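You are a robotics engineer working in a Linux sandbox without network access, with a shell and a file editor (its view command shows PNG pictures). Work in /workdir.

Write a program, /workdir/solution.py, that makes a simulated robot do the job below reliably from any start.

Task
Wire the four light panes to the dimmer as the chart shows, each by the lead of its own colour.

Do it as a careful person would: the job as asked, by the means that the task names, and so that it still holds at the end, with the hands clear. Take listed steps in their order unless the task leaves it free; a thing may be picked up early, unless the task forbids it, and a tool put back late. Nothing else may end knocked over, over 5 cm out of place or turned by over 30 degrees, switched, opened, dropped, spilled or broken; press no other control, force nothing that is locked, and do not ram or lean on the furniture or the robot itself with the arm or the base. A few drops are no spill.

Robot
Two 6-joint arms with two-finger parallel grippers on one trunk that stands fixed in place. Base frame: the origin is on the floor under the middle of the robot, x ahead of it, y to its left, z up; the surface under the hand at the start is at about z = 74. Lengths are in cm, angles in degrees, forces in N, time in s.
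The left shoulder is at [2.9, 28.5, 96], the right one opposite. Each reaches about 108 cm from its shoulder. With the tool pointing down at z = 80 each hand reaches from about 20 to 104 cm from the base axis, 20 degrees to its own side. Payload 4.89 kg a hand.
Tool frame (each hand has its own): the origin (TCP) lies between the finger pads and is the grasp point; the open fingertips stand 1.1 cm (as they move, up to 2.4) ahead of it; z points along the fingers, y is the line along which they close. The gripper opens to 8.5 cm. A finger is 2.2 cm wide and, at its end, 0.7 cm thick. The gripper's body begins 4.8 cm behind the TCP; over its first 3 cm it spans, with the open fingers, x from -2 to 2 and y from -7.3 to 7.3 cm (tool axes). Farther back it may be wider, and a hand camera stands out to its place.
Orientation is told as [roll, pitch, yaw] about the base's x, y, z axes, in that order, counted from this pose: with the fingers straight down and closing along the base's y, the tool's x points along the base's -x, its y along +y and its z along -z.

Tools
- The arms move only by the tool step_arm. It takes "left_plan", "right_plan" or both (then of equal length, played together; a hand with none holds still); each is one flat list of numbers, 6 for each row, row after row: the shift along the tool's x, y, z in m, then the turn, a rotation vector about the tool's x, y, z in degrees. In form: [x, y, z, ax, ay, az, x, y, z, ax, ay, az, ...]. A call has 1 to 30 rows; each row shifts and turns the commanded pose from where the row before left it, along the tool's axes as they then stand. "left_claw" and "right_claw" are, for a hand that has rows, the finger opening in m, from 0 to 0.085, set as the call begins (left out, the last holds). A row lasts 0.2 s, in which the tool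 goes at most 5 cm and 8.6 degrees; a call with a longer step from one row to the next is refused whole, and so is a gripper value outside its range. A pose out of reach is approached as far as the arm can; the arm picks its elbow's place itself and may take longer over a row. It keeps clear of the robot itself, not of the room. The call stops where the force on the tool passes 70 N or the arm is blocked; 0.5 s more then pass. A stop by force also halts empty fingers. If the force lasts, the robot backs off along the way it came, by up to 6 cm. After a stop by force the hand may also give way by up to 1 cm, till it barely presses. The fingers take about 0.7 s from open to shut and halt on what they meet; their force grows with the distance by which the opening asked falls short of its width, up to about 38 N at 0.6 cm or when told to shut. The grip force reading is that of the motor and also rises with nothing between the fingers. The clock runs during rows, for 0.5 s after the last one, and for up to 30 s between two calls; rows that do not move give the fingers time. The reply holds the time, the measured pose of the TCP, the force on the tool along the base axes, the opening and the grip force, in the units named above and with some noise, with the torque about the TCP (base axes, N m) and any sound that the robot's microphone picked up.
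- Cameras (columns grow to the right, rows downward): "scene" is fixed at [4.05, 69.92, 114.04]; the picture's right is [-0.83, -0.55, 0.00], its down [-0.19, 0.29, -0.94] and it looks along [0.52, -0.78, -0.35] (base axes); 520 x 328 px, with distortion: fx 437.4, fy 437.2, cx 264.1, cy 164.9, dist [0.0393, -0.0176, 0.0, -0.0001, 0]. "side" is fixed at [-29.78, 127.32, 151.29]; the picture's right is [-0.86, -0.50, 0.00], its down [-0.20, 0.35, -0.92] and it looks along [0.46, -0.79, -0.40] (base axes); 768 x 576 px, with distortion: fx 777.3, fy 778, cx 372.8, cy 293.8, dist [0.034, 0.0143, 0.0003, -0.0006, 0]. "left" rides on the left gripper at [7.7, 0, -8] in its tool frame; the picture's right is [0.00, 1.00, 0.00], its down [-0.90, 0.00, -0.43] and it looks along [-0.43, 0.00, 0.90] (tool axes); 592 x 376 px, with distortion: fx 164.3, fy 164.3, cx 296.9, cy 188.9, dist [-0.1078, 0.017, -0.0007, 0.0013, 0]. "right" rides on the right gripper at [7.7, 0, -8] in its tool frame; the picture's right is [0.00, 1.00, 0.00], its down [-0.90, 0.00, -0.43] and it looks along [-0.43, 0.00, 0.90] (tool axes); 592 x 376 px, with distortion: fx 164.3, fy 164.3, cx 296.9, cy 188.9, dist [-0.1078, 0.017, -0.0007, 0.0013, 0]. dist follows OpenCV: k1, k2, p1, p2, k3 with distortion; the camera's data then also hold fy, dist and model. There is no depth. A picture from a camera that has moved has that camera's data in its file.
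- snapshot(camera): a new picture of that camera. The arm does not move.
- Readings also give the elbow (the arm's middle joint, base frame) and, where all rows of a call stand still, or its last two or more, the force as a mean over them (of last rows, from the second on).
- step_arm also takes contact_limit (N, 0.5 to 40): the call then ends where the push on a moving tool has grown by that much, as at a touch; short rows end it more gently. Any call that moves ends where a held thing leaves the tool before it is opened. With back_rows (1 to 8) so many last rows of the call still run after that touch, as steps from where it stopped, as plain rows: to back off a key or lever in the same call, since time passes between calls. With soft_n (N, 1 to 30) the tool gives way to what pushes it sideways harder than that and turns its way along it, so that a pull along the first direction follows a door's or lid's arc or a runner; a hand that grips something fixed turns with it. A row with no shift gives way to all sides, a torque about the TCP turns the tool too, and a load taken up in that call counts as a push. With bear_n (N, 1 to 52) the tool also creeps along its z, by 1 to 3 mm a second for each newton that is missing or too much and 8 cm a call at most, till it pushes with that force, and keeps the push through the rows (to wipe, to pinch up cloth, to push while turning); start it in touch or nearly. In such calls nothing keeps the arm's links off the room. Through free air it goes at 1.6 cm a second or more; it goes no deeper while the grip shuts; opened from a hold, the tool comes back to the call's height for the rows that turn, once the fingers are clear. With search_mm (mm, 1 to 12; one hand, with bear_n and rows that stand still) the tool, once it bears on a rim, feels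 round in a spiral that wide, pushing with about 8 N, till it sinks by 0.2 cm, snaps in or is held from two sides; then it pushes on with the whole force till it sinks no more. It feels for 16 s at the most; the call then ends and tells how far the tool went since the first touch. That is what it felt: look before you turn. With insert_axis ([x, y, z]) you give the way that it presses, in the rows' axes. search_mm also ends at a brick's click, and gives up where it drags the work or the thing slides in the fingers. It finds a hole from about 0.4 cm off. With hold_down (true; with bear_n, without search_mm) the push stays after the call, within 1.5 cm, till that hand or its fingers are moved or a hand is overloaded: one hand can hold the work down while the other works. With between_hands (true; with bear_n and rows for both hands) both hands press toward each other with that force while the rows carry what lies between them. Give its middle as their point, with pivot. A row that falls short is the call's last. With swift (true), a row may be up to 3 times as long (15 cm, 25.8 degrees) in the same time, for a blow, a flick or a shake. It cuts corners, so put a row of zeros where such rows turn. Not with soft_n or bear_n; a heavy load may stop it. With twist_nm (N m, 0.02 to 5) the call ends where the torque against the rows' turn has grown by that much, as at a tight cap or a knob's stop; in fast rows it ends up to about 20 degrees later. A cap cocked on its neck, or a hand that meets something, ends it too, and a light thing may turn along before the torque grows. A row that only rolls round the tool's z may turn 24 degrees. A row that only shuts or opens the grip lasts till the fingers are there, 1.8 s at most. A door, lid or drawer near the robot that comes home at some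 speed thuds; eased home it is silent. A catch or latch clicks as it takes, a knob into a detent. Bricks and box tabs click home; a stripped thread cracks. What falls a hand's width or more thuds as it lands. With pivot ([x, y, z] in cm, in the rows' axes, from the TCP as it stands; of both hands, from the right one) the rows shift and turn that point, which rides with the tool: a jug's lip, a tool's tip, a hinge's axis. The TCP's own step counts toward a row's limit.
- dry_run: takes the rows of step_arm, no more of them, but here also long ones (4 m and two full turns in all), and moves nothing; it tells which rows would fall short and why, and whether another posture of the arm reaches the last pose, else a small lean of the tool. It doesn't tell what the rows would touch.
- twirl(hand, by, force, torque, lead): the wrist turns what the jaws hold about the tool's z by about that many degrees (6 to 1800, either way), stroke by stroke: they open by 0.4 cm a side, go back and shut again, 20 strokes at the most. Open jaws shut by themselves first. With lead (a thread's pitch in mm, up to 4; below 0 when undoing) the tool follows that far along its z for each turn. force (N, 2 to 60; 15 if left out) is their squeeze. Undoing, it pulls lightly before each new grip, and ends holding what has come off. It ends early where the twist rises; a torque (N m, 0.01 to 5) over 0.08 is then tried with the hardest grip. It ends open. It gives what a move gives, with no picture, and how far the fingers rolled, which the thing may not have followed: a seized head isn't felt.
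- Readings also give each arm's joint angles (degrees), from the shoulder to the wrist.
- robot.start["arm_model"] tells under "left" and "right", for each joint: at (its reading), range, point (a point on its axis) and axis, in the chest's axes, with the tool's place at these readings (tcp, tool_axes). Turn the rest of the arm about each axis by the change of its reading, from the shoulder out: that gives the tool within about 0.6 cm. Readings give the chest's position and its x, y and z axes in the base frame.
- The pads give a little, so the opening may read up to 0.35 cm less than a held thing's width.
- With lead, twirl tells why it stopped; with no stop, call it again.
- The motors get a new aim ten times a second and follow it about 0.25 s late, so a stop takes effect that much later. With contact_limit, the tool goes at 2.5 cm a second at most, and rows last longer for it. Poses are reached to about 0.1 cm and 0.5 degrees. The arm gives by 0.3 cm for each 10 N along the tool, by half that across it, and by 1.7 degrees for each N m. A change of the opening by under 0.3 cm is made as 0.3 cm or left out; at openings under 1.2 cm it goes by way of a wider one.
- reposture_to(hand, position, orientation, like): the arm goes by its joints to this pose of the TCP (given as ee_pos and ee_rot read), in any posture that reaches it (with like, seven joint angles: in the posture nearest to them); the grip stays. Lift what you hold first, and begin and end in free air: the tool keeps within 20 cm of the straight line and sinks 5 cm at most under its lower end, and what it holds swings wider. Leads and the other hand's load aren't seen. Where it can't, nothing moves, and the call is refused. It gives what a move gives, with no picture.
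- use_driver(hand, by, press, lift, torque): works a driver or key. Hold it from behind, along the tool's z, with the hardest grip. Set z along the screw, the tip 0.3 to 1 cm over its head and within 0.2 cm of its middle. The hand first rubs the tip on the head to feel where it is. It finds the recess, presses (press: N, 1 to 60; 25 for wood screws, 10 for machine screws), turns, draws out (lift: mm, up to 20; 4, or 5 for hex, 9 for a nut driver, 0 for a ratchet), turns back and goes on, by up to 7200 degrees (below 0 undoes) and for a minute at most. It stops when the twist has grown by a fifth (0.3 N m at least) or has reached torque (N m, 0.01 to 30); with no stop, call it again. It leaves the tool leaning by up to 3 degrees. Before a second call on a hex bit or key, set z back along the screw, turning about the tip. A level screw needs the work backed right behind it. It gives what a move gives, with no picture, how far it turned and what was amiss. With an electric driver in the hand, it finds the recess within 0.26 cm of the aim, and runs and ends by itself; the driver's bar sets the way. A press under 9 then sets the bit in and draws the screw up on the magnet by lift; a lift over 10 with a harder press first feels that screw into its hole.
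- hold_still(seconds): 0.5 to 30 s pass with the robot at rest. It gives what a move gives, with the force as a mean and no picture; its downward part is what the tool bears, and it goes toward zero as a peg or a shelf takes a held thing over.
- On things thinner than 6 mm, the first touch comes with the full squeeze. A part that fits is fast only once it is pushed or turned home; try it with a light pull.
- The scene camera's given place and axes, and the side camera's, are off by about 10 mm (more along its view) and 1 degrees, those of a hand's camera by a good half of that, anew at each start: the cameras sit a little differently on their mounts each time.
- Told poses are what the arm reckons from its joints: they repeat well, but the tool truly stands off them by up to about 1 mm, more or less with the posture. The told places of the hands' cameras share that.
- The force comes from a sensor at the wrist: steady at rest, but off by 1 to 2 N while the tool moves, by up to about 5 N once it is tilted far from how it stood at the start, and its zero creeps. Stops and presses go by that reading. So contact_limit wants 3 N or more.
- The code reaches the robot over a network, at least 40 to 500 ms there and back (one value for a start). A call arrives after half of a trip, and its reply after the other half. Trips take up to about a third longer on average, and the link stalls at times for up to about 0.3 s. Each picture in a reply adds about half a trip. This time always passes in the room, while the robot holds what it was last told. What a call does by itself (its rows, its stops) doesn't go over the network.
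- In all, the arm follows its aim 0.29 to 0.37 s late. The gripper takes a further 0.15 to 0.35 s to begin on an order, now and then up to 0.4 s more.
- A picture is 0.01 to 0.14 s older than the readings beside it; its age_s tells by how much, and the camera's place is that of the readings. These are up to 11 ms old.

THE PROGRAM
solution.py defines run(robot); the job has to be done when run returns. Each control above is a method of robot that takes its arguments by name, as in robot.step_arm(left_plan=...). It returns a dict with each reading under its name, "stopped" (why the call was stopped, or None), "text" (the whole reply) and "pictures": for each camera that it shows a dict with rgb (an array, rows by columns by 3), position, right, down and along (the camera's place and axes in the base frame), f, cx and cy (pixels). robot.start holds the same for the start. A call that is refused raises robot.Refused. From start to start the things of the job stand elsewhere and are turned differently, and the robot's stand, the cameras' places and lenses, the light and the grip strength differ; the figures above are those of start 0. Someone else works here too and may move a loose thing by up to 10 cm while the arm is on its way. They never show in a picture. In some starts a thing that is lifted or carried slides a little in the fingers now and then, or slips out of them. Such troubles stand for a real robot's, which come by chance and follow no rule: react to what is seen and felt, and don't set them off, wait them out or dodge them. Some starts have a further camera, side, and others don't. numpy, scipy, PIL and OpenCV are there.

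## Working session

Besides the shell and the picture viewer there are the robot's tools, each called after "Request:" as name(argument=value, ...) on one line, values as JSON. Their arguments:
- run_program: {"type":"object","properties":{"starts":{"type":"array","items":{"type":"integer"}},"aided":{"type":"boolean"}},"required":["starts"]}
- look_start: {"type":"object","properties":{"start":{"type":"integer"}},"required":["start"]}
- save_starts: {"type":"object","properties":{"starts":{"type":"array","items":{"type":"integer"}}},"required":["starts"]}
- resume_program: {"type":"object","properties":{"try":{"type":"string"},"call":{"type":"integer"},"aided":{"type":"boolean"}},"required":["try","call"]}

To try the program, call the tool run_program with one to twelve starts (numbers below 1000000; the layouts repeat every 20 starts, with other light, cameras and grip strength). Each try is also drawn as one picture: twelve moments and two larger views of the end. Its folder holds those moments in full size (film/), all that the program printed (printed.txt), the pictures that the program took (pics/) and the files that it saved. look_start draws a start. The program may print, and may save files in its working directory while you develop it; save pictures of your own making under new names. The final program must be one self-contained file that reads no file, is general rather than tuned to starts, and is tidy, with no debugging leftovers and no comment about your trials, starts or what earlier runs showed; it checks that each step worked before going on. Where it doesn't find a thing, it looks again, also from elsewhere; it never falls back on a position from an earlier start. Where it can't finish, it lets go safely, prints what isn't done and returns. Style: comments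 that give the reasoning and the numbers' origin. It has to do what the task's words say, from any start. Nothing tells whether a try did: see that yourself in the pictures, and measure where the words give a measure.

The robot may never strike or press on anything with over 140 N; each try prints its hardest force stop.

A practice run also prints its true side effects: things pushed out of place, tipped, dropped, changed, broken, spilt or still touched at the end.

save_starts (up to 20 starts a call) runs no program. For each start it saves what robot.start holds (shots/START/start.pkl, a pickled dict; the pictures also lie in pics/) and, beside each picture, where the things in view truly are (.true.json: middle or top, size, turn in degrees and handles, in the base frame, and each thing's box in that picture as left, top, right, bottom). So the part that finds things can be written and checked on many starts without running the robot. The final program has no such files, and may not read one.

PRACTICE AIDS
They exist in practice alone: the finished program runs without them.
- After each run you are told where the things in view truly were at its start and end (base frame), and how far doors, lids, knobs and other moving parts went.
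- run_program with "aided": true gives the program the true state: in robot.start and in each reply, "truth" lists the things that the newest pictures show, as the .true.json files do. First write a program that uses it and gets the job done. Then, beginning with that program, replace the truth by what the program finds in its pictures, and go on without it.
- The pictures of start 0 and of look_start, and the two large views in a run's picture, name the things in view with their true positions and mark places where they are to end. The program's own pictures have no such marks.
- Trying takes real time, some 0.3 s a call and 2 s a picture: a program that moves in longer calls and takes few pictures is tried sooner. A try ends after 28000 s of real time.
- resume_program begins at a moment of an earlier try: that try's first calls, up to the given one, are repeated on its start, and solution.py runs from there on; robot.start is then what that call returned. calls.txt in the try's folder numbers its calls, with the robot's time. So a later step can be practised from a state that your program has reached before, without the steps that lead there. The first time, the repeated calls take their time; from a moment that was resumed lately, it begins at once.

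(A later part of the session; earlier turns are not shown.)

Request:
run_program(starts=[5,6,7,8,10,11,12,14,16,17,18,19], aided=true)

```text
start 5: the program ran to its end; ended at 934 s after 454 calls; force stops 0; side effects: none; picture: runs/024_start5/film.png
truly, at the start (base frame, cm): green lead middle [45.7, -25.3, 74.2]; green plug middle [38.9, -13.3, 74.5], turned -164.0 degrees; green plug middle [42.8, -10.6, 74.5], turned 36.0 degrees; amber lead middle [41.0, 15.0, 74.2]; amber plug middle [31.6, 3.9, 74.5], turned -18.0 degrees; amber plug middle [35.7, 1.5, 74.5], turned -26.0 degrees; red lead middle [52.3, 21.6, 74.2]; red plug middle [49.2, 7.3, 74.5], turned 47.0 degrees; red plug middle [54.0, 7.1, 74.5], turned 0.0 degrees; blue lead middle [23.8, -25.9, 73.9]; blue plug middle [25.8, -11.5, 74.5], turned -18.0 degrees; blue plug middle [30.4, -13.0, 74.5], turned -18.0 degrees; green and amber screen middle [56.1, 24.9, 84.0], turned -67.0 degrees; red and blue screen middle [58.4, -23.4, 83.9], turned -88.0 degrees; dimmer middle [61.0, 0.0, 77.3], turned -90.0 degrees; brass thumb nut middle [60.5, 40.0, 74.7], turned 90.0 degrees
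truly, at the end (base frame, cm): green lead middle [43.4, 11.3, 76.4]; green plug middle [55.4, 2.3, 78.2], turned -88.0 degrees; green plug middle [48.7, 27.6, 78.2], turned 110.0 degrees; amber lead middle [41.4, 5.0, 76.7]; amber plug middle [55.5, -6.9, 78.2], turned 85.0 degrees; amber plug middle [52.5, 18.1, 78.2], turned -71.0 degrees; red lead middle [42.8, -3.0, 76.6]; red plug middle [52.6, -18.4, 78.2], turned -86.0 degrees; red plug middle [55.3, 6.9, 78.2], turned -86.0 degrees; blue lead middle [41.6, -15.0, 76.2]; blue plug middle [55.3, -2.3, 78.2], turned 80.0 degrees; blue plug middle [53.0, -28.7, 78.2], turned -88.0 degrees
All four panes are wired as the chart shows.
calls 454 real 973

start 6: the program ran to its end; ended at 1352 s after 639 calls; force stops 0; side effects: none; picture: runs/024_start6/film.png
truly, at the start (base frame, cm): green lead middle [48.5, -19.1, 74.3]; green plug middle [47.3, -5.6, 74.6], turned -109.0 degrees; green plug middle [52.1, -4.2, 74.6], turned -178.0 degrees; amber lead middle [36.8, 27.0, 74.2]; amber plug middle [34.6, 12.6, 74.5], turned 14.0 degrees; amber plug middle [39.4, 12.6, 74.5], turned 5.0 degrees; red lead middle [48.0, 26.5, 74.2]; red plug middle [45.5, 12.1, 74.5], turned 13.0 degrees; red plug middle [50.3, 12.1, 74.5], turned 5.0 degrees; blue lead middle [48.9, -7.6, 74.2]; blue plug middle [38.4, 2.5, 74.5], turned 37.0 degrees; blue plug middle [42.3, 5.4, 74.5], turned 42.0 degrees; red and blue screen middle [61.6, -23.9, 83.9], turned -98.0 degrees; green and amber screen middle [63.4, 24.4, 83.9], turned -103.0 degrees; dimmer middle [62.2, 0.2, 77.3], turned -95.0 degrees; brass thumb nut middle [65.5, 40.0, 74.7], turned 90.0 degrees
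truly, at the end (base frame, cm): green lead middle [46.0, 18.3, 75.7]; green plug middle [59.3, 30.7, 78.2], turned 65.0 degrees; green plug middle [57.0, 3.0, 78.2], turned 82.0 degrees; amber lead middle [44.5, 5.3, 76.4]; amber plug middle [56.1, -6.1, 78.2], turned -96.0 degrees; amber plug middle [56.8, 20.8, 78.2], turned -138.0 degrees; red lead middle [44.8, -4.9, 76.0]; red plug middle [57.3, -18.0, 78.2], turned -101.0 degrees; red plug middle [57.2, 7.6, 78.2], turned 87.0 degrees; blue lead middle [43.6, -14.3, 77.2]; blue plug middle [55.6, -28.1, 78.2], turned 80.0 degrees; blue plug middle [56.5, -1.6, 78.2], turned 83.0 degrees
#383 carry: a cord holds the hand back
#405 carry: a cord holds the hand back
# 417 doubtful ((Box(red [56.97,-23.29,78.27] -7.5 [0]) 0))
#452 push_home: the plug did not latch
All four panes are wired as the chart shows.
calls 639 real 1467

start 7: the program ran to its end; ended at 1129 s after 484 calls; force stops 0; side effects: none; picture: runs/024_start7/film.png
truly, at the start (base frame, cm): green lead middle [35.0, -25.4, 74.3]; green plug middle [39.4, -11.8, 74.5], turned 160.0 degrees; green plug middle [43.9, -13.5, 74.5], turned 145.0 degrees; amber lead middle [25.5, 28.4, 74.2]; amber plug middle [28.0, 14.0, 74.5], turned -161.0 degrees; amber plug middle [32.5, 15.7, 74.5], turned -161.0 degrees; red lead middle [52.7, 18.1, 74.2]; red plug middle [46.5, 5.0, 74.5], turned -2.0 degrees; red plug middle [51.1, 3.6, 74.5], turned -12.0 degrees; blue lead middle [33.3, -18.5, 74.2]; blue plug middle [30.8, -3.6, 74.5], turned 175.0 degrees; blue plug middle [35.5, -4.7, 74.5], turned 0.0 degrees; green and amber screen middle [57.0, 22.8, 84.0], turned -79.0 degrees; red and blue screen middle [53.1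, -23.7, 83.9], turned -91.0 degrees; wiring chart middle [78.8, -8.1, 91.3], turned -79.0 degrees; dimmer middle [59.2, -1.0, 77.3], turned -95.0 degrees
truly, at the end (base frame, cm): green lead middle [39.4, 12.7, 75.7]; green plug middle [50.5, 26.7, 78.2], turned 96.0 degrees; green plug middle [53.9, 1.7, 78.2], turned 80.0 degrees; amber lead middle [39.8, 4.3, 76.0]; amber plug middle [53.2, -7.5, 78.2], turned -107.0 degrees; amber plug middle [52.6, 16.7, 78.2], turned -85.0 degrees; red lead middle [38.7, -5.0, 75.6]; red plug middle [47.6, -18.6, 78.2], turned 92.0 degrees; red plug middle [54.2, 6.3, 78.2], turned 88.0 degrees; blue lead middle [41.0, -14.6, 76.7]; blue plug middle [53.6, -2.9, 78.2], turned 87.0 degrees; blue plug middle [47.4, -28.8, 78.2], turned 89.0 degrees
All four panes are wired as the chart shows.
calls 484 real 1154

start 8: the program ran to its end; ended at 2098 s after 969 calls; force stops 0; side effects: none; picture: runs/024_start8/film.png
truly, at the start (base frame, cm): green lead middle [36.8, -25.4, 74.4]; green plug middle [42.1, -12.0, 74.5], turned 156.0 degrees; green plug middle [45.9, -14.2, 74.6], turned -25.0 degrees; amber lead middle [50.8, 10.0, 74.2]; amber plug middle [41.1, -0.9, 74.5], turned -26.0 degrees; amber plug middle [45.2, -3.4, 74.5], turned -28.0 degrees; red lead middle [41.3, 28.6, 74.2]; red plug middle [40.6, 14.1, 74.5], turned 21.0 degrees; red plug middle [45.4, 14.6, 74.5], turned 13.0 degrees; blue lead middle [35.6, -26.7, 74.3]; blue plug middle [27.0, -14.8, 74.5], turned 117.0 degrees; blue plug middle [31.3, -13.1, 74.5], turned 22.0 degrees; green and amber screen middle [56.6, 24.1, 84.0], turned -77.0 degrees; red and blue screen middle [60.4, -24.5, 83.9], turned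 -91.0 degrees; wiring chart middle [78.1, -10.1, 91.3], turned -88.0 degrees; brass thumb nut middle [60.5, 40.0, 74.7], turned 90.0 degrees
truly, at the end (base frame, cm): green lead middle [46.0, 11.1, 77.9]; green plug middle [49.5, 27.6, 78.2], turned 100.0 degrees; green plug middle [54.1, 3.3, 78.2], turned 80.0 degrees; amber lead middle [44.0, 1.6, 77.8]; amber plug middle [51.9, -5.6, 78.2], turned -103.0 degrees; amber plug middle [51.9, 17.7, 78.2], turned -77.0 degrees; red lead middle [45.4, -3.8, 76.7]; red plug middle [54.9, -19.2, 78.2], turned 150.0 degrees; red plug middle [55.1, 7.8, 78.2], turned 78.0 degrees; blue lead middle [46.8, -10.7, 77.1]; blue plug middle [53.0, -1.2, 78.2], turned -103.0 degrees; blue plug middle [54.7, -29.4, 78.2], turned -92.0 degrees
#207 carry: a cord holds the hand back
#247 carry: a cord holds the hand back
#349 aim: the plug is covered, or not where it was
#365 carry: a cord holds the hand back
#385 carry: a cord holds the hand back
#406 carry: a cord holds the hand back
#426 carry: a cord holds the hand back
#441 aim: the plug is covered, or not where it was
#452 aim: the plug is covered, or not where it was
#468 carry: a cord holds the hand back
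#507 carry: a cord holds the hand back
#544 take: the fingers did not get down to the plug
#669 aim: the plug is covered, or not where it was
#683 take: the fingers did not get down to the plug
#698 take: the fingers shut to 0.0 cm, which is not the plug's width
#728 aim: the plug is covered, or not where it was
#745 carry: a cord holds the hand back
#785 carry: a cord holds the hand back
#805 carry: a cord holds the hand back
#825 carry: a cord holds the hand back
#861 aim: the plug is covered, or not where it was
#878 carry: a cord holds the hand back
#899 carry: a cord holds the hand back
All four panes are wired as the chart shows.
calls 969 real 2680

start 10: the program ran to its end; ended at 1223 s after 526 calls; force stops 0; side effects: none; picture: runs/024_start10/film.png
truly, at the start (base frame, cm): green lead middle [44.1, -24.3, 74.2]; green plug middle [39.0, -10.7, 74.5], turned 167.0 degrees; green plug middle [43.7, -9.8, 74.5], turned -172.0 degrees; amber lead middle [24.6, 15.1, 74.1]; amber plug middle [25.7, 0.9, 74.5], turned -167.0 degrees; amber plug middle [31.3, 1.7, 74.5], turned -162.0 degrees; red lead middle [41.5, 16.0, 74.2]; red plug middle [41.2, 1.4, 74.5], turned 22.0 degrees; red plug middle [45.9, 2.1, 74.5], turned 14.0 degrees; blue lead middle [31.3, -26.5, 74.2]; blue plug middle [30.2, -12.0, 74.5], turned 146.0 degrees; blue plug middle [35.0, -12.5, 74.5], turned -2.0 degrees; red and blue screen middle [56.4, -26.3, 84.0], turned -116.0 degrees; green and amber screen middle [61.0, 24.0, 83.9], turned -90.0 degrees; wiring chart middle [74.5, -8.3, 91.3], turned -92.0 degrees; dimmer middle [59.4, -0.4, 77.3], turned -85.0 degrees
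truly, at the end (base frame, cm): green lead middle [42.8, 17.2, 75.7]; green plug middle [55.4, 29.1, 78.2], turned 89.0 degrees; green plug middle [53.6, 1.4, 78.2], turned 95.0 degrees; amber lead middle [42.4, 5.7, 76.2]; amber plug middle [54.4, -7.8, 78.2], turned -84.0 degrees; amber plug middle [55.5, 18.9, 78.2], turned -90.0 degrees; red lead middle [40.5, -5.2, 75.7]; red plug middle [53.1, -19.2, 78.2], turned 67.0 degrees; red plug middle [53.2, 5.9, 78.2], turned 96.0 degrees; blue lead middle [38.7, -13.5, 75.8]; blue plug middle [54.0, -3.2, 78.2], turned 86.0 degrees; blue plug middle [48.7, -28.4, 78.2], turned -111.0 degrees
#74 take: the fingers shut to 1.43 cm, which is not the plug's width
All four panes are wired as the chart shows.
calls 526 real 1236

start 11: the program ran to its end; ended at 1141 s after 473 calls; force stops 0; side effects: none; picture: runs/024_start11/film.png
truly, at the start (base frame, cm): green lead middle [45.2, -20.3, 74.2]; green plug middle [39.6, -6.9, 74.6], turned -115.0 degrees; green plug middle [44.3, -5.7, 74.5], turned 27.0 degrees; amber lead middle [38.1, 22.2, 74.3]; amber plug middle [32.1, 8.6, 74.5], turned 163.0 degrees; amber plug middle [36.6, 8.1, 74.5], turned -10.0 degrees; red lead middle [41.7, 24.8, 74.4]; red plug middle [42.9, 10.6, 74.5], turned 4.0 degrees; red plug middle [48.2, 11.6, 74.5], turned 15.0 degrees; blue lead middle [39.6, -13.1, 74.3]; blue plug middle [29.4, -2.7, 74.5], turned -147.0 degrees; blue plug middle [33.2, 0.0, 74.5], turned -147.0 degrees; red and blue screen middle [55.6, -30.8, 83.9], turned -112.0 degrees; green and amber screen middle [59.4, 18.4, 83.9], turned -93.0 degrees; brass thumb nut middle [60.5, 35.0, 74.7], turned 90.0 degrees; dimmer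 middle [59.7, -5.1, 77.3], turned -89.0 degrees
truly, at the end (base frame, cm): green lead middle [49.9, 5.0, 77.0]; green plug middle [54.1, 23.8, 78.2], turned -92.0 degrees; green plug middle [54.0, -3.0, 78.2], turned 88.0 degrees; amber lead middle [42.4, 0.8, 75.6]; amber plug middle [54.4, -12.2, 78.2], turned -89.0 degrees; amber plug middle [53.5, 13.6, 78.2], turned 89.0 degrees; red lead middle [44.1, -4.9, 75.7]; red plug middle [52.2, -23.9, 78.2], turned 72.0 degrees; red plug middle [54.0, 1.6, 78.2], turned 94.0 degrees; blue lead middle [46.7, -15.5, 76.3]; blue plug middle [54.2, -7.6, 78.2], turned -89.0 degrees; blue plug middle [48.5, -33.4, 78.2], turned -61.0 degrees; red and blue screen middle [55.7, -30.8, 83.9], turned -112.0 degrees
All four panes are wired as the chart shows.
calls 473 real 1323

start 12: the program ran to its end; ended at 1065 s after 541 calls; force stops 0; side effects: none; picture: runs/024_start12/film.png
truly, at the start (base frame, cm): green lead middle [48.4, -16.2, 74.2]; green plug middle [43.3, -3.5, 74.5], turned -164.0 degrees; green plug middle [47.6, -1.4, 74.5], turned 27.0 degrees; amber lead middle [32.8, 23.1, 74.2]; amber plug middle [27.7, 9.5, 74.5], turned 2.0 degrees; amber plug middle [32.4, 8.6, 74.5], turned -6.0 degrees; red lead middle [43.3, 29.5, 74.2]; red plug middle [43.7, 14.9, 74.5], turned 25.0 degrees; red plug middle [48.4, 15.8, 74.5], turned 17.0 degrees; blue lead middle [37.0, -18.2, 74.2]; blue plug middle [31.9, -4.6, 74.5], turned 163.0 degrees; blue plug middle [36.6, -3.7, 74.5], turned 15.0 degrees; red and blue screen middle [56.7, -24.3, 83.9], turned -101.0 degrees; green and amber screen middle [59.4, 23.9, 83.9], turned -82.0 degrees; brass thumb nut middle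 [60.5, 40.0, 74.7], turned 90.0 degrees; lantern roof middle [72.5, 44.5, 75.6], turned -90.0 degrees
truly, at the end (base frame, cm): green lead middle [40.7, 12.7, 76.0]; green plug middle [53.2, 28.2, 78.2], turned -80.0 degrees; green plug middle [52.8, 3.2, 78.2], turned 82.0 degrees; amber lead middle [41.8, 8.3, 76.1]; amber plug middle [54.6, 18.1, 78.2], turned 105.0 degrees; amber plug middle [51.6, -6.0, 78.2], turned -103.0 degrees; red lead middle [40.0, -5.4, 75.6]; red plug middle [51.8, -18.3, 78.2], turned -107.0 degrees; red plug middle [53.2, 7.7, 78.2], turned 85.0 degrees; blue lead middle [41.0, -13.5, 76.1]; blue plug middle [52.2, -1.4, 78.2], turned 80.0 degrees; blue plug middle [50.1, -28.3, 78.2], turned -98.0 degrees
All four panes are wired as the chart shows.
calls 541 real 1217

start 14: the program ran to its end; ended at 1124 s after 533 calls; force stops 0; side effects: none; picture: runs/024_start14/film.png
truly, at the start (base frame, cm): green lead middle [50.9, -23.6, 74.2]; green plug middle [42.8, -11.5, 74.5], turned 71.0 degrees; green plug middle [47.2, -9.5, 74.5], turned 27.0 degrees; amber lead middle [38.3, 15.4, 74.2]; amber plug middle [35.7, 1.1, 74.5], turned 12.0 degrees; amber plug middle [40.5, 1.0, 74.5], turned 4.0 degrees; red lead middle [50.5, 15.6, 74.2]; red plug middle [50.1, 1.1, 74.5], turned 27.0 degrees; red plug middle [54.9, 1.8, 74.5], turned 14.0 degrees; blue lead middle [34.1, -28.9, 74.2]; blue plug middle [32.8, -14.4, 74.5], turned 147.0 degrees; blue plug middle [37.6, -14.8, 74.5], turned -1.0 degrees; red and blue screen middle [60.3, -23.1, 84.0], turned -86.0 degrees; green and amber screen middle [65.3, 23.9, 83.9], turned -88.0 degrees; dimmer middle [64.7, 0.0, 77.3], turned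 -87.0 degrees; brass thumb nut middle [60.0, 43.0, 74.7], turned 90.0 degrees
truly, at the end (base frame, cm): green lead middle [54.3, 12.2, 75.9]; green plug middle [59.5, 28.7, 78.2], turned -87.0 degrees; green plug middle [59.0, 2.0, 78.2], turned 100.0 degrees; amber lead middle [47.1, 5.6, 75.9]; amber plug middle [59.6, -7.2, 78.2], turned 97.0 degrees; amber plug middle [60.0, 18.5, 78.2], turned -95.0 degrees; red lead middle [44.5, -4.1, 76.7]; red plug middle [58.8, 6.5, 78.2], turned -86.0 degrees; red plug middle [54.1, -18.7, 78.2], turned -88.0 degrees; blue lead middle [36.6, -31.3, 75.0]; blue plug middle [32.8, -14.5, 74.6], turned 20.0 degrees; blue plug middle [54.8, -28.9, 78.2], turned -83.0 degrees
#245 find_hole: the pin did not find the socket
#531 look_over: the left hand has no free way
#531 look_over: the left hand has no free way
#531 look_over: the left hand has no free way
#531 look_over: the left hand has no free way
#531 look_over: the left hand has no free way
#531 look_over: the left hand has no free way
#531 look_over: the left hand has no free way
#531 look_over: the left hand has no free way
#531 look_over: the left hand has no free way
#531 look_over: the left hand has no free way
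#531 look_over: the left hand has no free way
#531 look_over: the left hand has no free way
#531 look_over: the left hand has no free way
#531 look_over: the left hand has no free way
#531 look_over: the left hand has no free way
Giving up: the left hand has no free way
Not done: the blue lead in dimmer socket 3.
calls 533 real 1265

start 16: the program ran to its end; ended at 125 s after 55 calls; force stops 0; side effects: none; picture: runs/024_start16/film.png
truly, at the start (base frame, cm): green lead middle [51.4, -23.3, 74.2]; green plug middle [45.7, -10.9, 74.5], turned -168.0 degrees; green plug middle [49.8, -8.5, 74.5], turned 32.0 degrees; amber lead middle [47.0, 32.6, 74.2]; amber plug middle [47.7, 18.1, 74.5], turned 25.0 degrees; amber plug middle [52.4, 19.1, 74.5], turned 17.0 degrees; red lead middle [55.6, 13.5, 74.2]; red plug middle [49.1, 0.5, 74.5], turned 128.0 degrees; red plug middle [53.7, -0.9, 74.5], turned -8.0 degrees; blue lead middle [34.8, -21.6, 74.2]; blue plug middle [33.4, -7.1, 74.5], turned 147.0 degrees; blue plug middle [38.1, -7.4, 74.5], turned 0.0 degrees; green and amber screen middle [65.0, 23.8, 83.9], turned -86.0 degrees; brass thumb nut middle [65.5, 40.0, 74.7], turned 90.0 degrees; wiring chart middle [79.8, 1.2, 91.3], turned -87.0 degrees; red and blue screen middle [60.7, -22.1, 83.9], turned -80.0 degrees
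truly, at the end (base frame, cm): green lead middle [51.4, -23.3, 74.2]; green plug middle [45.7, -10.9, 74.5], turned -168.0 degrees; green plug middle [49.8, -8.5, 74.5], turned 32.0 degrees; amber lead middle [47.0, 32.6, 74.2]; amber plug middle [47.7, 18.1, 74.5], turned 25.0 degrees; amber plug middle [52.4, 19.1, 74.6], turned 17.0 degrees; red lead middle [55.1, 13.5, 74.2]; red plug middle [48.9, 0.3, 74.5], turned 168.0 degrees; red plug middle [53.7, -0.9, 74.5], turned 122.0 degrees; blue lead middle [34.8, -21.6, 74.2]; blue plug middle [33.4, -7.1, 74.5], turned 147.0 degrees; blue plug middle [38.1, -7.4, 74.5], turned 0.0 degrees; dimmer middle [63.3, 1.0, 77.3], turned -87.0 degrees; red and blue screen middle [60.7, -22.1, 83.9], turned -80.0 degrees; wiring chart middle [79.8, 1.2, 91.3], turned -87.0 degrees; green and amber screen middle [65.0, 23.8, 83.9], turned -86.0 degrees
#50 carry: the right hand has no free way
#50 carry: the right hand has no free way
#50 carry: the right hand has no free way
#53 look_over: the right hand has no free way
#54 look_over: the right hand has no free way
#54 look_over: the right hand has no free way
#54 look_over: the right hand has no free way
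#54 look_over: the right hand has no free way
#54 look_over: the right hand has no free way
#54 look_over: the right hand has no free way
#54 look_over: the right hand has no free way
#54 look_over: the right hand has no free way
#54 look_over: the right hand has no free way
#54 look_over: the right hand has no free way
#54 look_over: the right hand has no free way
#54 look_over: the right hand has no free way
#54 look_over: the right hand has no free way
#54 look_over: the right hand has no free way
#54 look_over: the right hand has no free way
Giving up: the right hand has no free way
While standing clear: the right hand has no free way
While standing clear: the left hand did not arrive: the arm fell short
Not done: the red lead in dimmer socket 1; the green lead in dimmer socket 2; the blue lead in dimmer socket 3; the amber lead in dimmer socket 4; the red lead in its pane's socket; the blue lead in its pane's socket; the green lead in its pane's socket; the amber lead in its pane's socket.
calls 55 real 116

start 17: the program ran to its end; ended at 993 s after 491 calls; force stops 0; side effects: none; picture: runs/024_start17/film.png
truly, at the start (base frame, cm): green lead middle [48.8, -26.0, 74.2]; green plug middle [44.7, -12.0, 74.5], turned 152.0 degrees; green plug middle [49.4, -11.4, 74.5], turned 11.0 degrees; amber lead middle [33.9, 33.2, 74.2]; amber plug middle [33.5, 18.6, 74.5], turned 24.0 degrees; amber plug middle [37.9, 19.3, 74.5], turned 8.0 degrees; red lead middle [41.3, 27.0, 74.2]; red plug middle [39.2, 12.6, 74.5], turned 6.0 degrees; red plug middle [43.9, 12.7, 74.5], turned 13.0 degrees; blue lead middle [32.0, -14.6, 74.2]; blue plug middle [32.7, 0.0, 74.5], turned 139.0 degrees; blue plug middle [37.4, -1.1, 74.5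], turned -9.0 degrees; green and amber screen middle [59.2, 25.2, 83.9], turned -82.0 degrees; lantern roof middle [72.5, 44.5, 75.6], turned -90.0 degrees; brass thumb nut middle [60.5, 40.0, 74.7], turned 90.0 degrees; roof rest middle [72.5, 44.5, 74.6], turned -90.0 degrees
truly, at the end (base frame, cm): green lead middle [41.5, 14.4, 75.6]; green plug middle [53.0, 29.5, 78.2], turned -70.0 degrees; green plug middle [54.1, 2.9, 78.2], turned -91.0 degrees; amber lead middle [43.8, 9.4, 76.8]; amber plug middle [52.5, -6.1, 78.2], turned 80.0 degrees; amber plug middle [54.3, 19.4, 78.2], turned 102.0 degrees; red lead middle [42.8, -7.1, 75.7]; red plug middle [54.1, -18.9, 78.2], turned -92.0 degrees; red plug middle [55.1, 7.4, 78.2], turned 81.0 degrees; blue lead middle [42.4, -14.2, 75.8]; blue plug middle [53.4, -1.6, 78.2], turned 44.0 degrees; blue plug middle [54.2, -29.0, 78.2], turned -90.0 degrees
All four panes are wired as the chart shows.
calls 491 real 1186

start 18: the program ran to its end; ended at 905 s after 467 calls; force stops 0; side effects: none; picture: runs/024_start18/film.png
truly, at the start (base frame, cm): green lead middle [39.7, -15.9, 74.5]; green plug middle [39.1, -1.6, 74.5], turned 4.0 degrees; green plug middle [43.8, -2.3, 74.5], turned -7.0 degrees; amber lead middle [31.6, 25.4, 74.3]; amber plug middle [26.6, 11.8, 74.5], turned -3.0 degrees; amber plug middle [31.3, 10.8, 74.5], turned -8.0 degrees; red lead middle [35.1, 22.7, 74.3]; red plug middle [38.3, 8.5, 74.5], turned 19.0 degrees; red plug middle [42.6, 10.3, 74.5], turned 23.0 degrees; blue lead middle [39.6, -24.8, 74.2]; blue plug middle [31.9, -12.5, 74.5], turned 54.0 degrees; blue plug middle [36.3, -10.7, 74.5], turned 26.0 degrees; red and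 blue screen middle [56.5, -23.9, 83.9], turned -99.0 degrees; green and amber screen middle [58.7, 24.2, 83.9], turned -103.0 degrees; wiring chart middle [74.8, 7.4, 91.3], turned -93.0 degrees; brass thumb nut middle [60.5, 40.0, 74.7], turned 90.0 degrees
truly, at the end (base frame, cm): green lead middle [41.8, 17.7, 75.9]; green plug middle [54.3, 30.5, 78.2], turned 54.0 degrees; green plug middle [54.4, 3.2, 78.2], turned -97.0 degrees; amber lead middle [40.9, 8.4, 75.8]; amber plug middle [53.0, -5.9, 78.2], turned -99.0 degrees; amber plug middle [52.2, 20.5, 78.2], turned -101.0 degrees; red lead middle [40.9, -3.1, 75.7]; red plug middle [51.8, -18.0, 78.2], turned -103.0 degrees; red plug middle [55.0, 7.8, 78.2], turned -139.0 degrees; blue lead middle [39.6, -13.6, 77.1]; blue plug middle [53.6, -1.3, 78.2], turned -107.0 degrees; blue plug middle [50.2, -28.1, 78.2], turned -102.0 degrees
All four panes are wired as the chart shows.
calls 467 real 1043

start 19: the program ran to its end; ended at 1304 s after 614 calls; force stops 0; side effects: none; picture: runs/024_start19/film.png
truly, at the start (base frame, cm): green lead middle [37.5, -31.9, 74.2]; green plug middle [38.9, -17.4, 74.5], turned 130.0 degrees; green plug middle [43.5, -18.6, 74.5], turned -11.0 degrees; amber lead middle [49.6, 2.8, 74.2]; amber plug middle [38.9, -7.0, 74.5], turned -34.0 degrees; amber plug middle [42.6, -9.9, 74.5], turned 141.0 degrees; red lead middle [52.7, 25.1, 74.2]; red plug middle [43.7, 13.6, 74.5], turned -23.0 degrees; red plug middle [47.9, 11.3, 74.5], turned 149.0 degrees; blue lead middle [30.0, -21.1, 74.2]; blue plug middle [28.4, -6.6, 74.5], turned 148.0 degrees; blue plug middle [33.2, -6.9, 74.5], turned 0.0 degrees; green and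 amber screen middle [59.0, 18.4, 84.0], turned -91.0 degrees; red and blue screen middle [59.2, -28.3, 83.9], turned -90.0 degrees; dimmer middle [58.8, -5.1, 77.4], turned -84.0 degrees; brass thumb nut middle [60.5, 35.0, 74.7], turned 90.0 degrees
truly, at the end (base frame, cm): green lead middle [40.7, 8.6, 75.7]; green plug middle [53.1, 23.1, 78.2], turned -72.0 degrees; green plug middle [53.2, -3.3, 78.2], turned -82.0 degrees; amber lead middle [41.8, -0.9, 75.9]; amber plug middle [54.1, -12.5, 78.2], turned -90.0 degrees; amber plug middle [53.0, 12.9, 78.2], turned -91.0 degrees; red lead middle [42.5, -6.9, 75.8]; red plug middle [53.5, -23.3, 78.2], turned 98.0 degrees; red plug middle [52.6, 1.2, 78.2], turned 97.0 degrees; blue lead middle [41.0, -21.5, 75.6]; blue plug middle [53.6, -7.9, 78.2], turned 94.0 degrees; blue plug middle [53.7, -33.5, 78.2], turned 90.0 degrees
#185 find_hole: the pin did not find the socket
All four panes are wired as the chart shows.
calls 614 real 1480
```

```bash
cd /workdir; cat src/f_rig.py; cat src/e_arm.py
```

```text
# ---------------------------------------------------------------- moving

class Trouble(Exception):
    """A step did not work."""


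class Rig:
    """The robot, with what is known of the room that it has to keep clear of."""

    def __init__(self, robot):
        self.robot, self.reading = robot, robot.start
        self.arms = {hand: Arm(hand, robot.start) for hand in HANDS}
        self.cameras = {hand: Camera() for hand in HANDS}
        self.boxes = []

    def pose(self, hand):
        roll, pitch, yaw = self.reading[hand + "_ee_rot"]
        joints = self.reading[hand + "_joint angles"]
        # The first and last joints make the yaw; the two arms are mirror images.
        yaw += 360 * round((self.arms[hand].side * (joints[-1] - joints[0]) - yaw) / 360)
        return Pose(self.reading[hand + "_ee_pos"], [roll, pitch, yaw])

    def gap(self, hand):
        return self.reading[hand + "_finger_gap"]

    def force(self, hand):
        return np.array(self.reading[hand + "_contact_force"])

    def heard(self, sound):
        return any(line.startswith("heard") and sound in line for line in self.reading["text"].splitlines())

    def look(self, hand):
        return View(self.robot.snapshot(camera=hand)["pictures"][hand], self.cameras[hand])

    def move(self, routes, opening=None, step=4.0, rest=0, **options):
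        """Take each hand named straight through its list of poses, then rest for some rows.
        Gives why the robot stopped early, or None."""
        paths = {}
        for hand, route in routes.items():
            paths[hand] = [self.pose(hand)]
            for pose in route:
                paths[hand] += paths[hand][-1].towards(pose, step)
        count = max(map(len, paths.values())) - 1 + rest
        for first in range(0, count, 30):
            orders = dict(options)
            parts = {hand: (path + path[-1:] * count)[first:min(first + 30, count) + 1] for hand, path in paths.items()}
            for hand, part in parts.items():
                orders[hand + "_plan"] = [value for a, b in zip(part, part[1:]) for value in a.row_to(b)]
                if opening is not None:
                    orders[hand + "_claw"] = opening / 100
            try:
                self.reading = self.robot.step_arm(**orders)
            except self.robot.Refused as refusal:
                raise Trouble(f"a move was refused: {refusal}") from refusal
            if self.reading["stopped"]:
                return self.reading["stopped"]
            # A load bends the arm by up to 2 cm; more than that means that it could not follow.
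            if not all(self.pose(hand).is_near(part[-1], 3.0) for hand, part in parts.items()):
                return "the arm fell short"
        return None

    def grip(self, hand, opening):
        # One row at rest lasts until the fingers are there.
        self.move({hand: []}, opening, rest=1)

    def settle(self, hand, pose):
        """A long move may miss by two millimetres, a short one by half a millimetre."""
        if np.linalg.norm(self.pose(hand).place - pose.place) > 0.1:
            self.move({hand: [pose]}, rest=1, contact_limit=8)

    def room(self, hand, pose, opening, other=None):
        """The room left round an arm at this pose, with the other arm's balls as given or as it stands."""
        balls = self.arms[hand].balls(pose, opening)
        if balls is None:
            return -np.inf
        if other is None:
            mate = other_hand(hand)
            other = self.arms[mate].balls(self.pose(mate), self.gap(mate))
        return min(room_to_boxes(balls, self.boxes), np.inf if other is None else room_between(balls, other) - 0.3)

    def route(self, hand, goal, opening):
        """A way to the goal that stays above the leads and clear of the boxes and the other arm, or None.
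        The first that is about as roomy as its ends is taken, failing that the roomiest."""
        start = self.pose(hand)
        opening = max(opening, self.gap(hand))
        if self.room(hand, goal, opening) < 0:
            return None
        best = (0.1, None)
        lowest = TABLE_Z if start.at_height(goal.place[2]).is_near(goal, 1.0) else TRAVEL_Z     # straight up or down needs no height
        for height, back in ((lowest, 0), (TRAVEL_Z, 7), (TRAVEL_Z + 6, 7), (OVER_SCREENS_Z, 0), (OVER_SCREENS_Z, 9),
                             (OVER_SCREENS_Z, -6), (TRAVEL_Z, 16), (OVER_SCREENS_Z + 10, 12)):
            first, last = (pose.at_height(max(pose.place[2], height)) for pose in (start, goal))
            route = [first, first.shifted([-back, 0, 0]), last.shifted([-back, 0, 0]), last, goal]
            route = [b for a, b in zip([start] + route, route) if np.linalg.norm(b.place - a.place) > 0.01 or b is goal]
            steps = [start] + [pose for a, b in zip([start] + route, route) for pose in a.towards(b, 2.0)]
            # The arm may stand a hair beyond the limits that plans keep to; that must not hold it there.
            rooms = list(itertools.dropwhile(np.isinf, (self.room(hand, pose, opening) for pose in steps)))
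            if min(rooms) >= min(1.2, rooms[0], rooms[-1]) - 0.3:
                return route
            best = max(best, (min(rooms), route), key=lambda choice: choice[0])
        return best[1]

    def travel(self, hand, goal, opening=None, **options):
        """Go to the goal by a free way and come to rest there."""
        route = self.route(hand, goal, opening or 0.0)
        if route is None:
            raise Trouble(f"the {hand} hand has no free way")
        stopped = self.move({hand: route}, opening, rest=1, **options)
        if stopped or not self.pose(hand).is_near(goal, 1.0):
            raise Trouble(f"the {hand} hand did not arrive: {stopped}")


def other_hand(hand):
    return HANDS[1 - HANDS.index(hand)]


# ---------------------------------------------------------------- the arms and the room they need

FINGERTIP = 2.41        # how far the nearly shut fingers reach past the TCP, found by touching the table
TRAVEL_Z = TABLE_Z + 11.0           # the fingertips pass 2 cm over the boxes' feet, and 4 over seated plugs
OVER_SCREENS_Z = TABLE_Z + 25.0     # and here 3 cm over the screens' frames


class Pose:
    """A place of the TCP with its orientation as [roll, pitch, yaw]. The yaw may pass 180, which
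    says which way round the wrist is wound."""

    def __init__(self, place, angles):
        self.place, self.angles = np.array(place, float), np.array(angles, float)
        self.axes = attitude(*self.angles)

    def shifted(self, shift):
        return Pose(self.place + shift, self.angles)

    def at_height(self, z):
        return Pose([*self.place[:2], z], self.angles)

    def is_near(self, other, distance):
        return np.linalg.norm(other.place - self.place) < distance and np.abs(other.angles - self.angles).max() < 6

    def row_to(self, other):
        """The row of step_arm that leads to the other pose."""
        turn = Rotation.from_matrix(self.axes.T @ other.axes).as_rotvec(degrees=True)
        return (self.axes.T @ (other.place - self.place) / 100).tolist() + turn.tolist()

    def towards(self, other, step=4.0):
        """Even steps to the other pose, within a row's limits of 5 cm and 8.6 degrees."""
        shift, turn = other.place - self.place, other.angles - self.angles
        count = max(1, int(np.ceil(max(np.linalg.norm(shift) / step, np.abs(turn).sum() / 8.0))))
        return [Pose(self.place + shift * k / count, self.angles + turn * k / count) for k in range(1, count + 1)]


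@functools.lru_cache(maxsize=None)
def hand_balls(opening):
    """Balls (x, y, z, radius; tool axes) that fill the hand, after its outline in the fixed cameras' pictures."""
    balls = []
    for x, side in itertools.product((-1, 1), (-1, 1)):
        for back in (0.45, 1.3, 2.2, 3.2):      # the pads
            balls.append((0.7 * x, side * (opening / 2 + 0.3 + 0.15 * back), FINGERTIP - back, 0.45))
        for back, span, follows in ((4.5, 3.2, 1), (5.4, 4.3, 1), (6.6, 5.1, 0.7), (7.6, 5.9, 0.5),
                                    (8.6, 6.6, 0.2), (10.2, 5.8, 0)):       # outer links, at an opening of 2
            balls.append((0.55 * x, side * (span - 0.9 + follows * (opening - 2) / 2), FINGERTIP - back, 0.9))
        for back, follows in ((4.7, 1.0), (6.0, 0.7), (7.3, 0.4), (8.8, 0.1)):      # the broad inner links
            balls.append((1.3 * x, side * (1.4 + follows * opening / 2), FINGERTIP - back, 0.75))
    balls += [(*(1.9 * unit(angle)[:2]), -9.4, 2.1) for angle in range(0, 360, 45)]      # the round body
    balls += [(0.0, 0.0, z, 4.0) for z in (-12.0, -14.5, -17.0, -19.5)]
    balls += [(x, y, -9.5, 2.3) for x in (6.0, 8.4) for y in (-1.0, 1.0)]       # the camera
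    balls += [(-4.3, y, z, 2.3) for y in (-1.2, 1.2) for z in (-9.3, -12.0)]      # the block opposite it
    return np.array(balls)


class Arm:
    """One arm's shape: a turning base, two long links in an upright plane, and an offset wrist."""

    def __init__(self, hand, start):
        model = start["arm_model"][hand]
        in_base = np.array(start["chest position"]) + np.array(model["point"] + [model["tcp"]]) @ start["chest axes"]
        self.base, shoulder, _, elbow, wrist_1, wrist_2, _, tcp = in_base
        self.side = 1.0 if hand == "left" else -1.0
        across, tool_z = np.array(model["axis"][1]), np.array(model["tool_axes"][2])

        def in_plane(link):
            return np.linalg.norm(link - (link @ across) * across)

        self.upper, self.fore = in_plane(elbow - shoulder), in_plane(wrist_1 - elbow)
        self.offset = abs((wrist_2 - self.base) @ across)
        self.tool = (tcp - wrist_2) @ tool_z
        self.wrist = np.linalg.norm(tcp - self.tool * tool_z - wrist_2)
        # Out to its own side and up, where the other arm can work under it.
        self.parked = Pose([36, 38 * self.side, TABLE_Z + 44], [0, 0, 0])
        self.parked_balls = self.balls(self.parked, 0.0)

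    def balls(self, pose, opening):
        """Balls that fill the hand, the wrist and the forearm at this pose; None if it is out of reach."""
        centre = pose.place - self.tool * pose.axes[:, 2]
        dx, dy, _ = centre - self.base
        if np.hypot(dx, dy) < self.offset + 6:
            return None
        heading = np.degrees(np.arctan2(dy, dx) + self.side * np.arcsin(self.offset / np.hypot(dx, dy)))
        ahead, across = unit(heading), unit(heading + 90)
        link = np.cross(pose.axes[:, 2], across)
        link /= np.linalg.norm(link)
        wrist_2 = centre - self.wrist * link
        wrist_1 = wrist_2 + self.side * self.offset * across
        out, up = (wrist_1 - self.base) @ ahead, wrist_1[2] - self.base[2]
        span = np.hypot(out, up)
        # The last joint stops at 175 degrees. The yaw tells which of its turns is meant.
        roll = np.degrees(np.arctan2(np.cross(link, pose.axes[:, 0]) @ pose.axes[:, 2], -link @ pose.axes[:, 0]))
        roll += 360 * np.round((pose.angles[2] - heading - roll) / 360)
        if not 16 < span < self.upper + self.fore - 1.0 or abs(roll) > 171:
            return None
        rise = np.arctan2(up, out) + np.arccos((self.upper ** 2 + span ** 2 - self.fore ** 2) / (2 * self.upper * span))
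        elbow = self.base + self.upper * (np.cos(rise) * ahead + np.sin(rise) * UP)
        hand = hand_balls(round(opening, 1)).copy()
        hand[:, :3] = pose.place + hand[:, :3] @ pose.axes.T
        housings = [centre, wrist_2, (wrist_1 + wrist_2) / 2, *np.linspace(wrist_1, elbow, 6)]
        return np.vstack([hand, np.column_stack([housings, np.full(len(housings), 5.5)])])


def room_to_blocks(balls, origin, yaw, blocks):
    """The least distance from these balls to blocks, each given as (from, to) in: behind the origin, to its left, above the table."""
    local = (balls[:, :3] - [*origin[:2], TABLE_Z]) @ np.array([unit(yaw), unit(yaw + 90), UP]).T
    return min((np.linalg.norm(np.maximum(np.maximum(low - local, local - high), 0), axis=1) - balls[:, 3]).min()
               for low, high in blocks)


def room_to_boxes(balls, boxes):
    """The least distance from these balls to the boxes and their plugs, the chart behind them and the wall on the right."""
    room = np.inf
    for box in boxes:
        blocks = [((0, -box.width / 2, -9), (BOX_DEPTH, box.width / 2, BOX_HEIGHT))]
        if box.is_dimmer:
            beyond = [((13, -32, -9), (60, 32, 10)), ((18, -32, -9), (60, 32, 36)), ((-90, -99, -9), (60, -62, 99))]
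            room = min(room, room_to_blocks(balls, box.middle, 0.0, beyond))
        else:
            blocks += [((FRAME_FROM, -box.width / 2, -9), (FRAME_FROM + FRAME_THICKNESS, box.width / 2, FRAME_HEIGHT))]
        blocks += [((-BODY_LENGTH - RELIEF_LENGTH, box.offsets[index] - PLUG_RADIUS, SOCKET_HEIGHT - PLUG_RADIUS),
                    (0, box.offsets[index] + PLUG_RADIUS, SOCKET_HEIGHT + PLUG_RADIUS)) for index in box.plugged]
        room = min(room, room_to_blocks(balls, box.middle, box.yaw, blocks))
    return room


def room_between(balls, others):
    distances = np.linalg.norm(balls[:, None, :3] - others[None, :, :3], axis=-1)
    return (distances - balls[:, None, 3] - others[None, :, 3]).min()
```

```bash
cd /workdir; tail -n 75 runs/024_start16/log.txt | cut -c1-260 | head -60; echo ------; grep -n "#5[12][0-9] \|#53[0-9] " runs/024_start14/log.txt | head -3; tail -n 85 runs/024_start14/log.txt | cut -c1-260 | head -50
```

```text
  #26 t45/47 R 12r [52.59,4.81,83.92] [0.3,-39.6,-35.3] F[2.1,-0.9,2.1] g8.5 {'right_claw': 0.085} 
  #27 snap right
  #28 t48/50 R 10r [50.20,0.29,84.06] [-0.4,-58.1,0.6] F[2.4,-0.3,4.8] g8.5 {'right_claw': 0.085} 
  #29 snap right
  #30 t51/52 R 9r [53.96,0.28,84.79] [-0.2,-15.1,0.1] F[0.3,-0.3,0.7] g8.5 {'right_claw': 0.085} 
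  #31 snap right
< calibrate True 
  #32 t56/57 R 17r [35.91,-38.00,117.86] [0.3,0.1,-0.5] F[1.2,0.5,0.2] g0.0 {'right_claw': 0.0} 
  #33 t59/59 L 11r [46.06,14.88,106.02] [0.1,-70.2,0.0] F[-0.1,-1.3,-2.6] g0.0  
  #34 snap left
> look_over ((47 14 24))
  #35 t61/61 L 6r [42.81,14.81,91.05] [0.0,-39.8,0.3] F[-0.3,-0.7,-0.4] g8.5 {'left_claw': 0.085} 
  #36 t65/63 R 12r [42.70,-13.18,90.94] [-0.1,-40.0,0.1] F[1.6,-0.9,3.9] g8.5 {'right_claw': 0.085} 
  #37 snap left
  #38 snap right
< follow_box True Box(white [58.79,0.86,78.28] 2.9 [])
< follow_box True Box(red [56.26,-22.80,78.26] 9.8 [])
< follow_box True Box(green [60.45,23.48,78.29] 4.0 [])
  #39 t68/69 L 8r [47.04,14.82,97.94] [0.1,0.1,-0.1] F[0.0,-0.1,0.2] g8.5 {'left_claw': 0.085} 
  #40 t71/70 R 8r [46.95,-13.07,97.99] [-0.2,-0.1,0.3] F[0.4,-0.4,-0.1] g8.5 {'right_claw': 0.085} 
  #41 snap left
  #42 snap right
> draw_out (Box(white [58.79,0.86,78.28] 2.9 []) red [57.9,10.7,74.2])
> take (Grasp(right red [49.26,0.87] h-106 s0.97 to=None [48.94,-0.18,76.47] [0,0,-82] o2.8))
  #43 t78/79 L 11r [35.94,38.10,117.97] [0.0,-0.3,-0.1] F[0.2,-0.1,0.2] g0.0 {'left_claw': 0.0} 
  #44 t81/80 R 13r [48.97,-0.18,85.00] [0.0,0.2,-81.7] F[0.4,-0.1,1.1] g2.89 {'right_claw': 0.028} 
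  #45 snap right
< aim Grasp(right red [49.43,0.56] h-106 s0.98 to=None [49.11,-0.49,76.47] [0,0,-82] o2.8) 
  #46 t85/83 R 3r [49.07,-0.54,77.22] [0.0,0.2,-81.6] F[0.4,0.4,0.3] g2.85 {'cl': 6} 
  #47 t87/84 R 4r [49.13,-0.50,76.44] [-0.3,-0.5,-81.6] F[0.8,-0.5,-0.1] g2.85 {'cl': 4} 
  #48 t88/85 R 1r [49.14,-0.50,76.45] [-0.3,-0.5,-81.7] F[1.0,-0.2,0.8] g1.09 {'right_claw': 0.0} 
  #49 t110/100 L 15r [56.39,8.55,81.75] [-0.1,-0.1,2.9] F[0.0,0.1,0.3] g0.0 {'cl': 8, 'left_claw': 0.0} 
  #50 t112/102 L 5r [57.34,8.53,81.72] [-0.1,0.1,2.8] F[-0.4,-0.1,-0.2] g0.0 {'cl': 5} STOP row 5 (left hand): limit
> put_down ([37.3,0.3,74.5])
! TROUBLE in carry : the right hand has no free way
! TROUBLE in carry : the right hand has no free way
! TROUBLE in carry : the right hand has no free way
  #51 t116/109 R 1r [49.12,-0.50,76.45] [-0.3,-0.5,-81.6] F[0.6,-0.2,0.1] g2.85 {'right_claw': 0.028} 
< draw_out True 
  #52 t117/109 L 1r [57.36,8.55,84.99] [-0.1,0.1,2.8] F[-0.1,-0.2,-0.1] g0.0  
  #53 t118/111 R 3r [49.05,-0.94,83.81] [-1.9,-3.5,-82.3] F[6.3,-4.6,-25.9] g2.85   lF[-5,4,26]
> look_over ((47 14 24))
! TROUBLE in look_over : the right hand has no free way
  #54 t119/111 R 1r [48.96,-1.07,84.66] [-2.9,-5.0,-82.6] F[7.5,-5.5,-36.1] g2.89   lF[-7,6,35]
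> look_over ((47 14 24))
! TROUBLE in look_over : the right hand has no free way
> look_over ((47 14 24))
! TROUBLE in look_over : the right hand has no free way
> look_over ((47 14 24))
! TROUBLE in look_over : the right hand has no free way
> look_over ((47 14 24))
! TROUBLE in look_over : the right hand has no free way
> look_over ((47 14 24))
! TROUBLE in look_over : the right hand has no free way
> look_over ((47 14 24))
! TROUBLE in look_over : the right hand has no free way
> look_over ((47 14 24))
! TROUBLE in look_over : the right hand has no free way
> look_over ((47 14 24))
! TROUBLE in look_over : the right hand has no free way
------
726:  #510 t1078/1208 L 20r [66.32,3.85,85.77] [-6.3,-10.1,-55.9] F[0.7,-1.0,-1.1] g0.0 {'left_claw': 0.0} 
727:  #511 t1079/1209 L 1r [66.45,3.75,83.78] [-5.8,-10.3,-56.5] F[0.7,-0.8,-0.2] g0.0 {'cl': 6} 
728:  #512 t1081/1211 L 8r [66.43,3.70,83.17] [-5.8,-10.3,-56.5] F[1.0,-1.0,0.0] g0.0 {'cl': 4} STOP row 6 (left hand): limit
  #492 t1038/1162 R 7r [47.05,-14.16,98.05] [-0.1,-0.2,0.0] F[0.4,-1.5,1.2] g8.47 {'right_claw': 0.085} 
  #493 snap left
  #494 snap right
< pairings ((Plug(amber [35.87,1.23,74.55] h-93 s0.98) white 3))
< pairings ((Plug(blue [32.75,-14.71,74.55] h87 s0.97) white 2))
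< grasp_for Grasp(right amber [35.87,1.23] h-93 s0.98 to=('white', 3) [35.89,1.48,76.47] [0,0,-93] o2.2) Plug(amber [35.87,1.23,74.55] h-93 s0.98)
< choose Grasp(right amber [35.87,1.23] h-93 s0.98 to=('white', 3) [35.89,1.48,76.47] [0,0,-93] o2.2) 
> take (Grasp(right amber [35.87,1.23] h-93 s0.98 to=('white', 3) [35.89,1.48,76.47] [0,0,-93] o2.2))
  #495 t1043/1168 L 11r [36.14,38.08,117.96] [-0.2,0.0,-0.2] F[1.4,-1.4,-0.9] g0.0 {'left_claw': 0.0} 
  #496 t1047/1169 R 14r [35.84,1.46,85.06] [-0.2,0.3,-93.0] F[0.6,-1.8,1.2] g2.21 {'right_claw': 0.022} 
  #497 snap right
< aim Grasp(right amber [35.86,0.94] h-93 s0.98 to=('white', 3) [35.87,1.18,76.47] [0,0,-93] o2.2) 
  #498 t1050/1171 R 3r [35.85,1.17,80.46] [-0.1,-0.3,-92.9] F[0.9,-1.0,1.7] g2.16 {'cl': 6} 
  #499 snap right
< aim Grasp(right amber [35.81,0.94] h-93 s0.98 to=('white', 3) [35.82,1.19,76.47] [0,0,-93] o2.2) 
  #500 t1052/1173 R 2r [35.85,1.15,77.27] [0.2,0.3,-92.9] F[1.0,-1.0,1.8] g2.16 {'cl': 6} 
  #501 t1054/1174 R 5r [35.84,1.24,76.47] [0.3,-0.3,-92.9] F[0.9,-1.5,1.4] g2.16 {'cl': 4} 
  #502 t1056/1176 R 1r [35.84,1.23,76.46] [0.3,-0.2,-92.9] F[0.8,-1.6,1.4] g1.08 {'right_claw': 0.0} 
> plug_in (Box(white [60.24,-0.25,78.22] 3.5 [1, 0]) 3)
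  #503 t1061/1185 R 8r [38.61,-0.97,86.01] [-0.1,-5.9,-75.0] F[0.2,-1.4,1.4] g1.08 {'cl': 4.5} 
  #504 t1063/1187 R 4r [41.32,-3.08,87.08] [0.2,-11.1,-56.7] F[0.7,-1.2,1.1] g1.08 {'cl': 4.5} 
  #505 t1066/1191 R 4r [44.03,-5.22,88.00] [0.1,-17.1,-38.5] F[1.0,-1.1,1.4] g1.08 {'cl': 4.5} 
  #506 t1068/1195 R 3r [46.85,-7.39,89.13] [0.3,-22.8,-20.8] F[1.4,-0.8,1.9] g1.08 {'cl': 4.5} 
  #507 t1070/1198 R 4r [49.51,-9.61,90.12] [0.0,-28.0,-2.5] F[1.1,-1.2,3.0] g1.08 {'cl': 4.5} 
  #508 t1072/1200 R 3r [50.58,-10.32,90.35] [0.1,-30.0,3.5] F[1.7,-1.5,2.9] g1.08 {'cl': 4.5} 
  #509 snap right
< follow_box True Box(white [60.12,-0.26,78.27] 3.3 [1, 0])
> hold_box (Box(white [60.12,-0.26,78.27] 3.3 [1, 0]) 3)
  #510 t1078/1208 L 20r [66.32,3.85,85.77] [-6.3,-10.1,-55.9] F[0.7,-1.0,-1.1] g0.0 {'left_claw': 0.0} 
  #511 t1079/1209 L 1r [66.45,3.75,83.78] [-5.8,-10.3,-56.5] F[0.7,-0.8,-0.2] g0.0 {'cl': 6} 
  #512 t1081/1211 L 8r [66.43,3.70,83.17] [-5.8,-10.3,-56.5] F[1.0,-1.0,0.0] g0.0 {'cl': 4} STOP row 6 (left hand): limit
  #513 t1083/1213 L 5r [66.44,3.71,83.12] [-5.8,-10.4,-56.2] F[-9.4,2.2,45.1] g0.0 {'bear_n': 45.0, 'hold_down': True, 'insert_axis': [0.18, 0.104, 0.978]} 
< hold_box -10.00 
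  #514 t1087/1221 R 5r [55.66,-9.88,86.61] [0.0,-30.0,3.5] F[1.7,-1.0,3.3] g1.08 {'cl': 4.5}  lF[-10,2,46]
  #515 snap right
> find_hole (Box(white [60.11,-0.27,78.25] 3.2 [1, 0]) 3 -10.00)
  #516 t1089/1224 R 2r [56.04,-9.02,86.04] [-3.3,-19.9,3.3] F[1.6,-1.1,2.2] g1.08 {'cl': 4.5}  lF[-9,2,45]
  #517 t1090/1227 R 2r [56.34,-7.97,85.55] [-6.7,-9.9,3.1] F[0.9,-1.6,1.4] g1.08 {'cl': 4.5}  lF[-10,2,45]
  #518 t1091/1228 R 2r [56.71,-7.02,85.04] [-10.1,-0.4,3.5] F[0.7,-1.5,1.5] g1.08 {'cl': 4.5}  lF[-10,2,45]
  #519 t1094/1233 R 3r [56.73,-7.04,80.06] [-9.7,0.1,3.4] F[0.6,-1.7,1.5] g1.08 {'cl': 4.5}  lF[-9,2,45]
  #520 t1095/1234 R 1r [57.05,-7.03,80.15] [-10.2,-0.1,2.9] F[0.3,-1.1,0.3] g1.08 {'cl': 12}  lF[-9,1,45]
  #521 t1098/1241 R 13r [58.43,-6.97,80.08] [-9.8,0.4,3.3] F[-2.3,-3.1,0.2] g1.08 {'cl': 11}  lF[-9,2,45]
> push_home (Box(white [60.11,-0.27,78.25] 3.2 [1, 0]) 3)
  #522 t1100/1242 R 3r [58.55,-6.97,80.08] [-9.8,0.1,3.1] F[-3.2,-3.1,0.2] g1.08   lF[-9,2,45]
  #523 t1101/1244 R 3r [58.61,-6.96,80.09] [-9.6,0.2,3.2] F[-5.8,-0.9,0.6] g1.08   lF[-9,2,45]
  #524 t1102/1246 R 3r [58.68,-6.95,80.06] [-10.0,0.1,3.2] F[-9.7,-1.6,1.6] g1.08   lF[-8,2,44]
  #525 t1104/1248 R 3r [58.73,-6.94,80.05] [-10.1,0.2,3.2] F[-11.5,-2.8,2.2] g1.08   lF[-8,2,44]
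  #526 t1105/1249 R 3r [58.81,-6.99,80.03] [-9.9,-0.1,3.7] F[-14.0,-1.2,2.3] g1.08   lF[-8,2,44]
  #527 t1106/1252 R 3r [59.17,-6.97,80.07] [-9.7,0.0,3.2] F[-8.6,0.5,-0.3] g1.08   heard: snap lF[-8,1,45]
  #528 t1108/1253 R 1r [59.18,-6.94,80.04] [-9.7,-0.1,3.1] F[0.7,-1.3,1.7] g2.23 {'right_claw': 0.022}  lF[-8,2,45]
```

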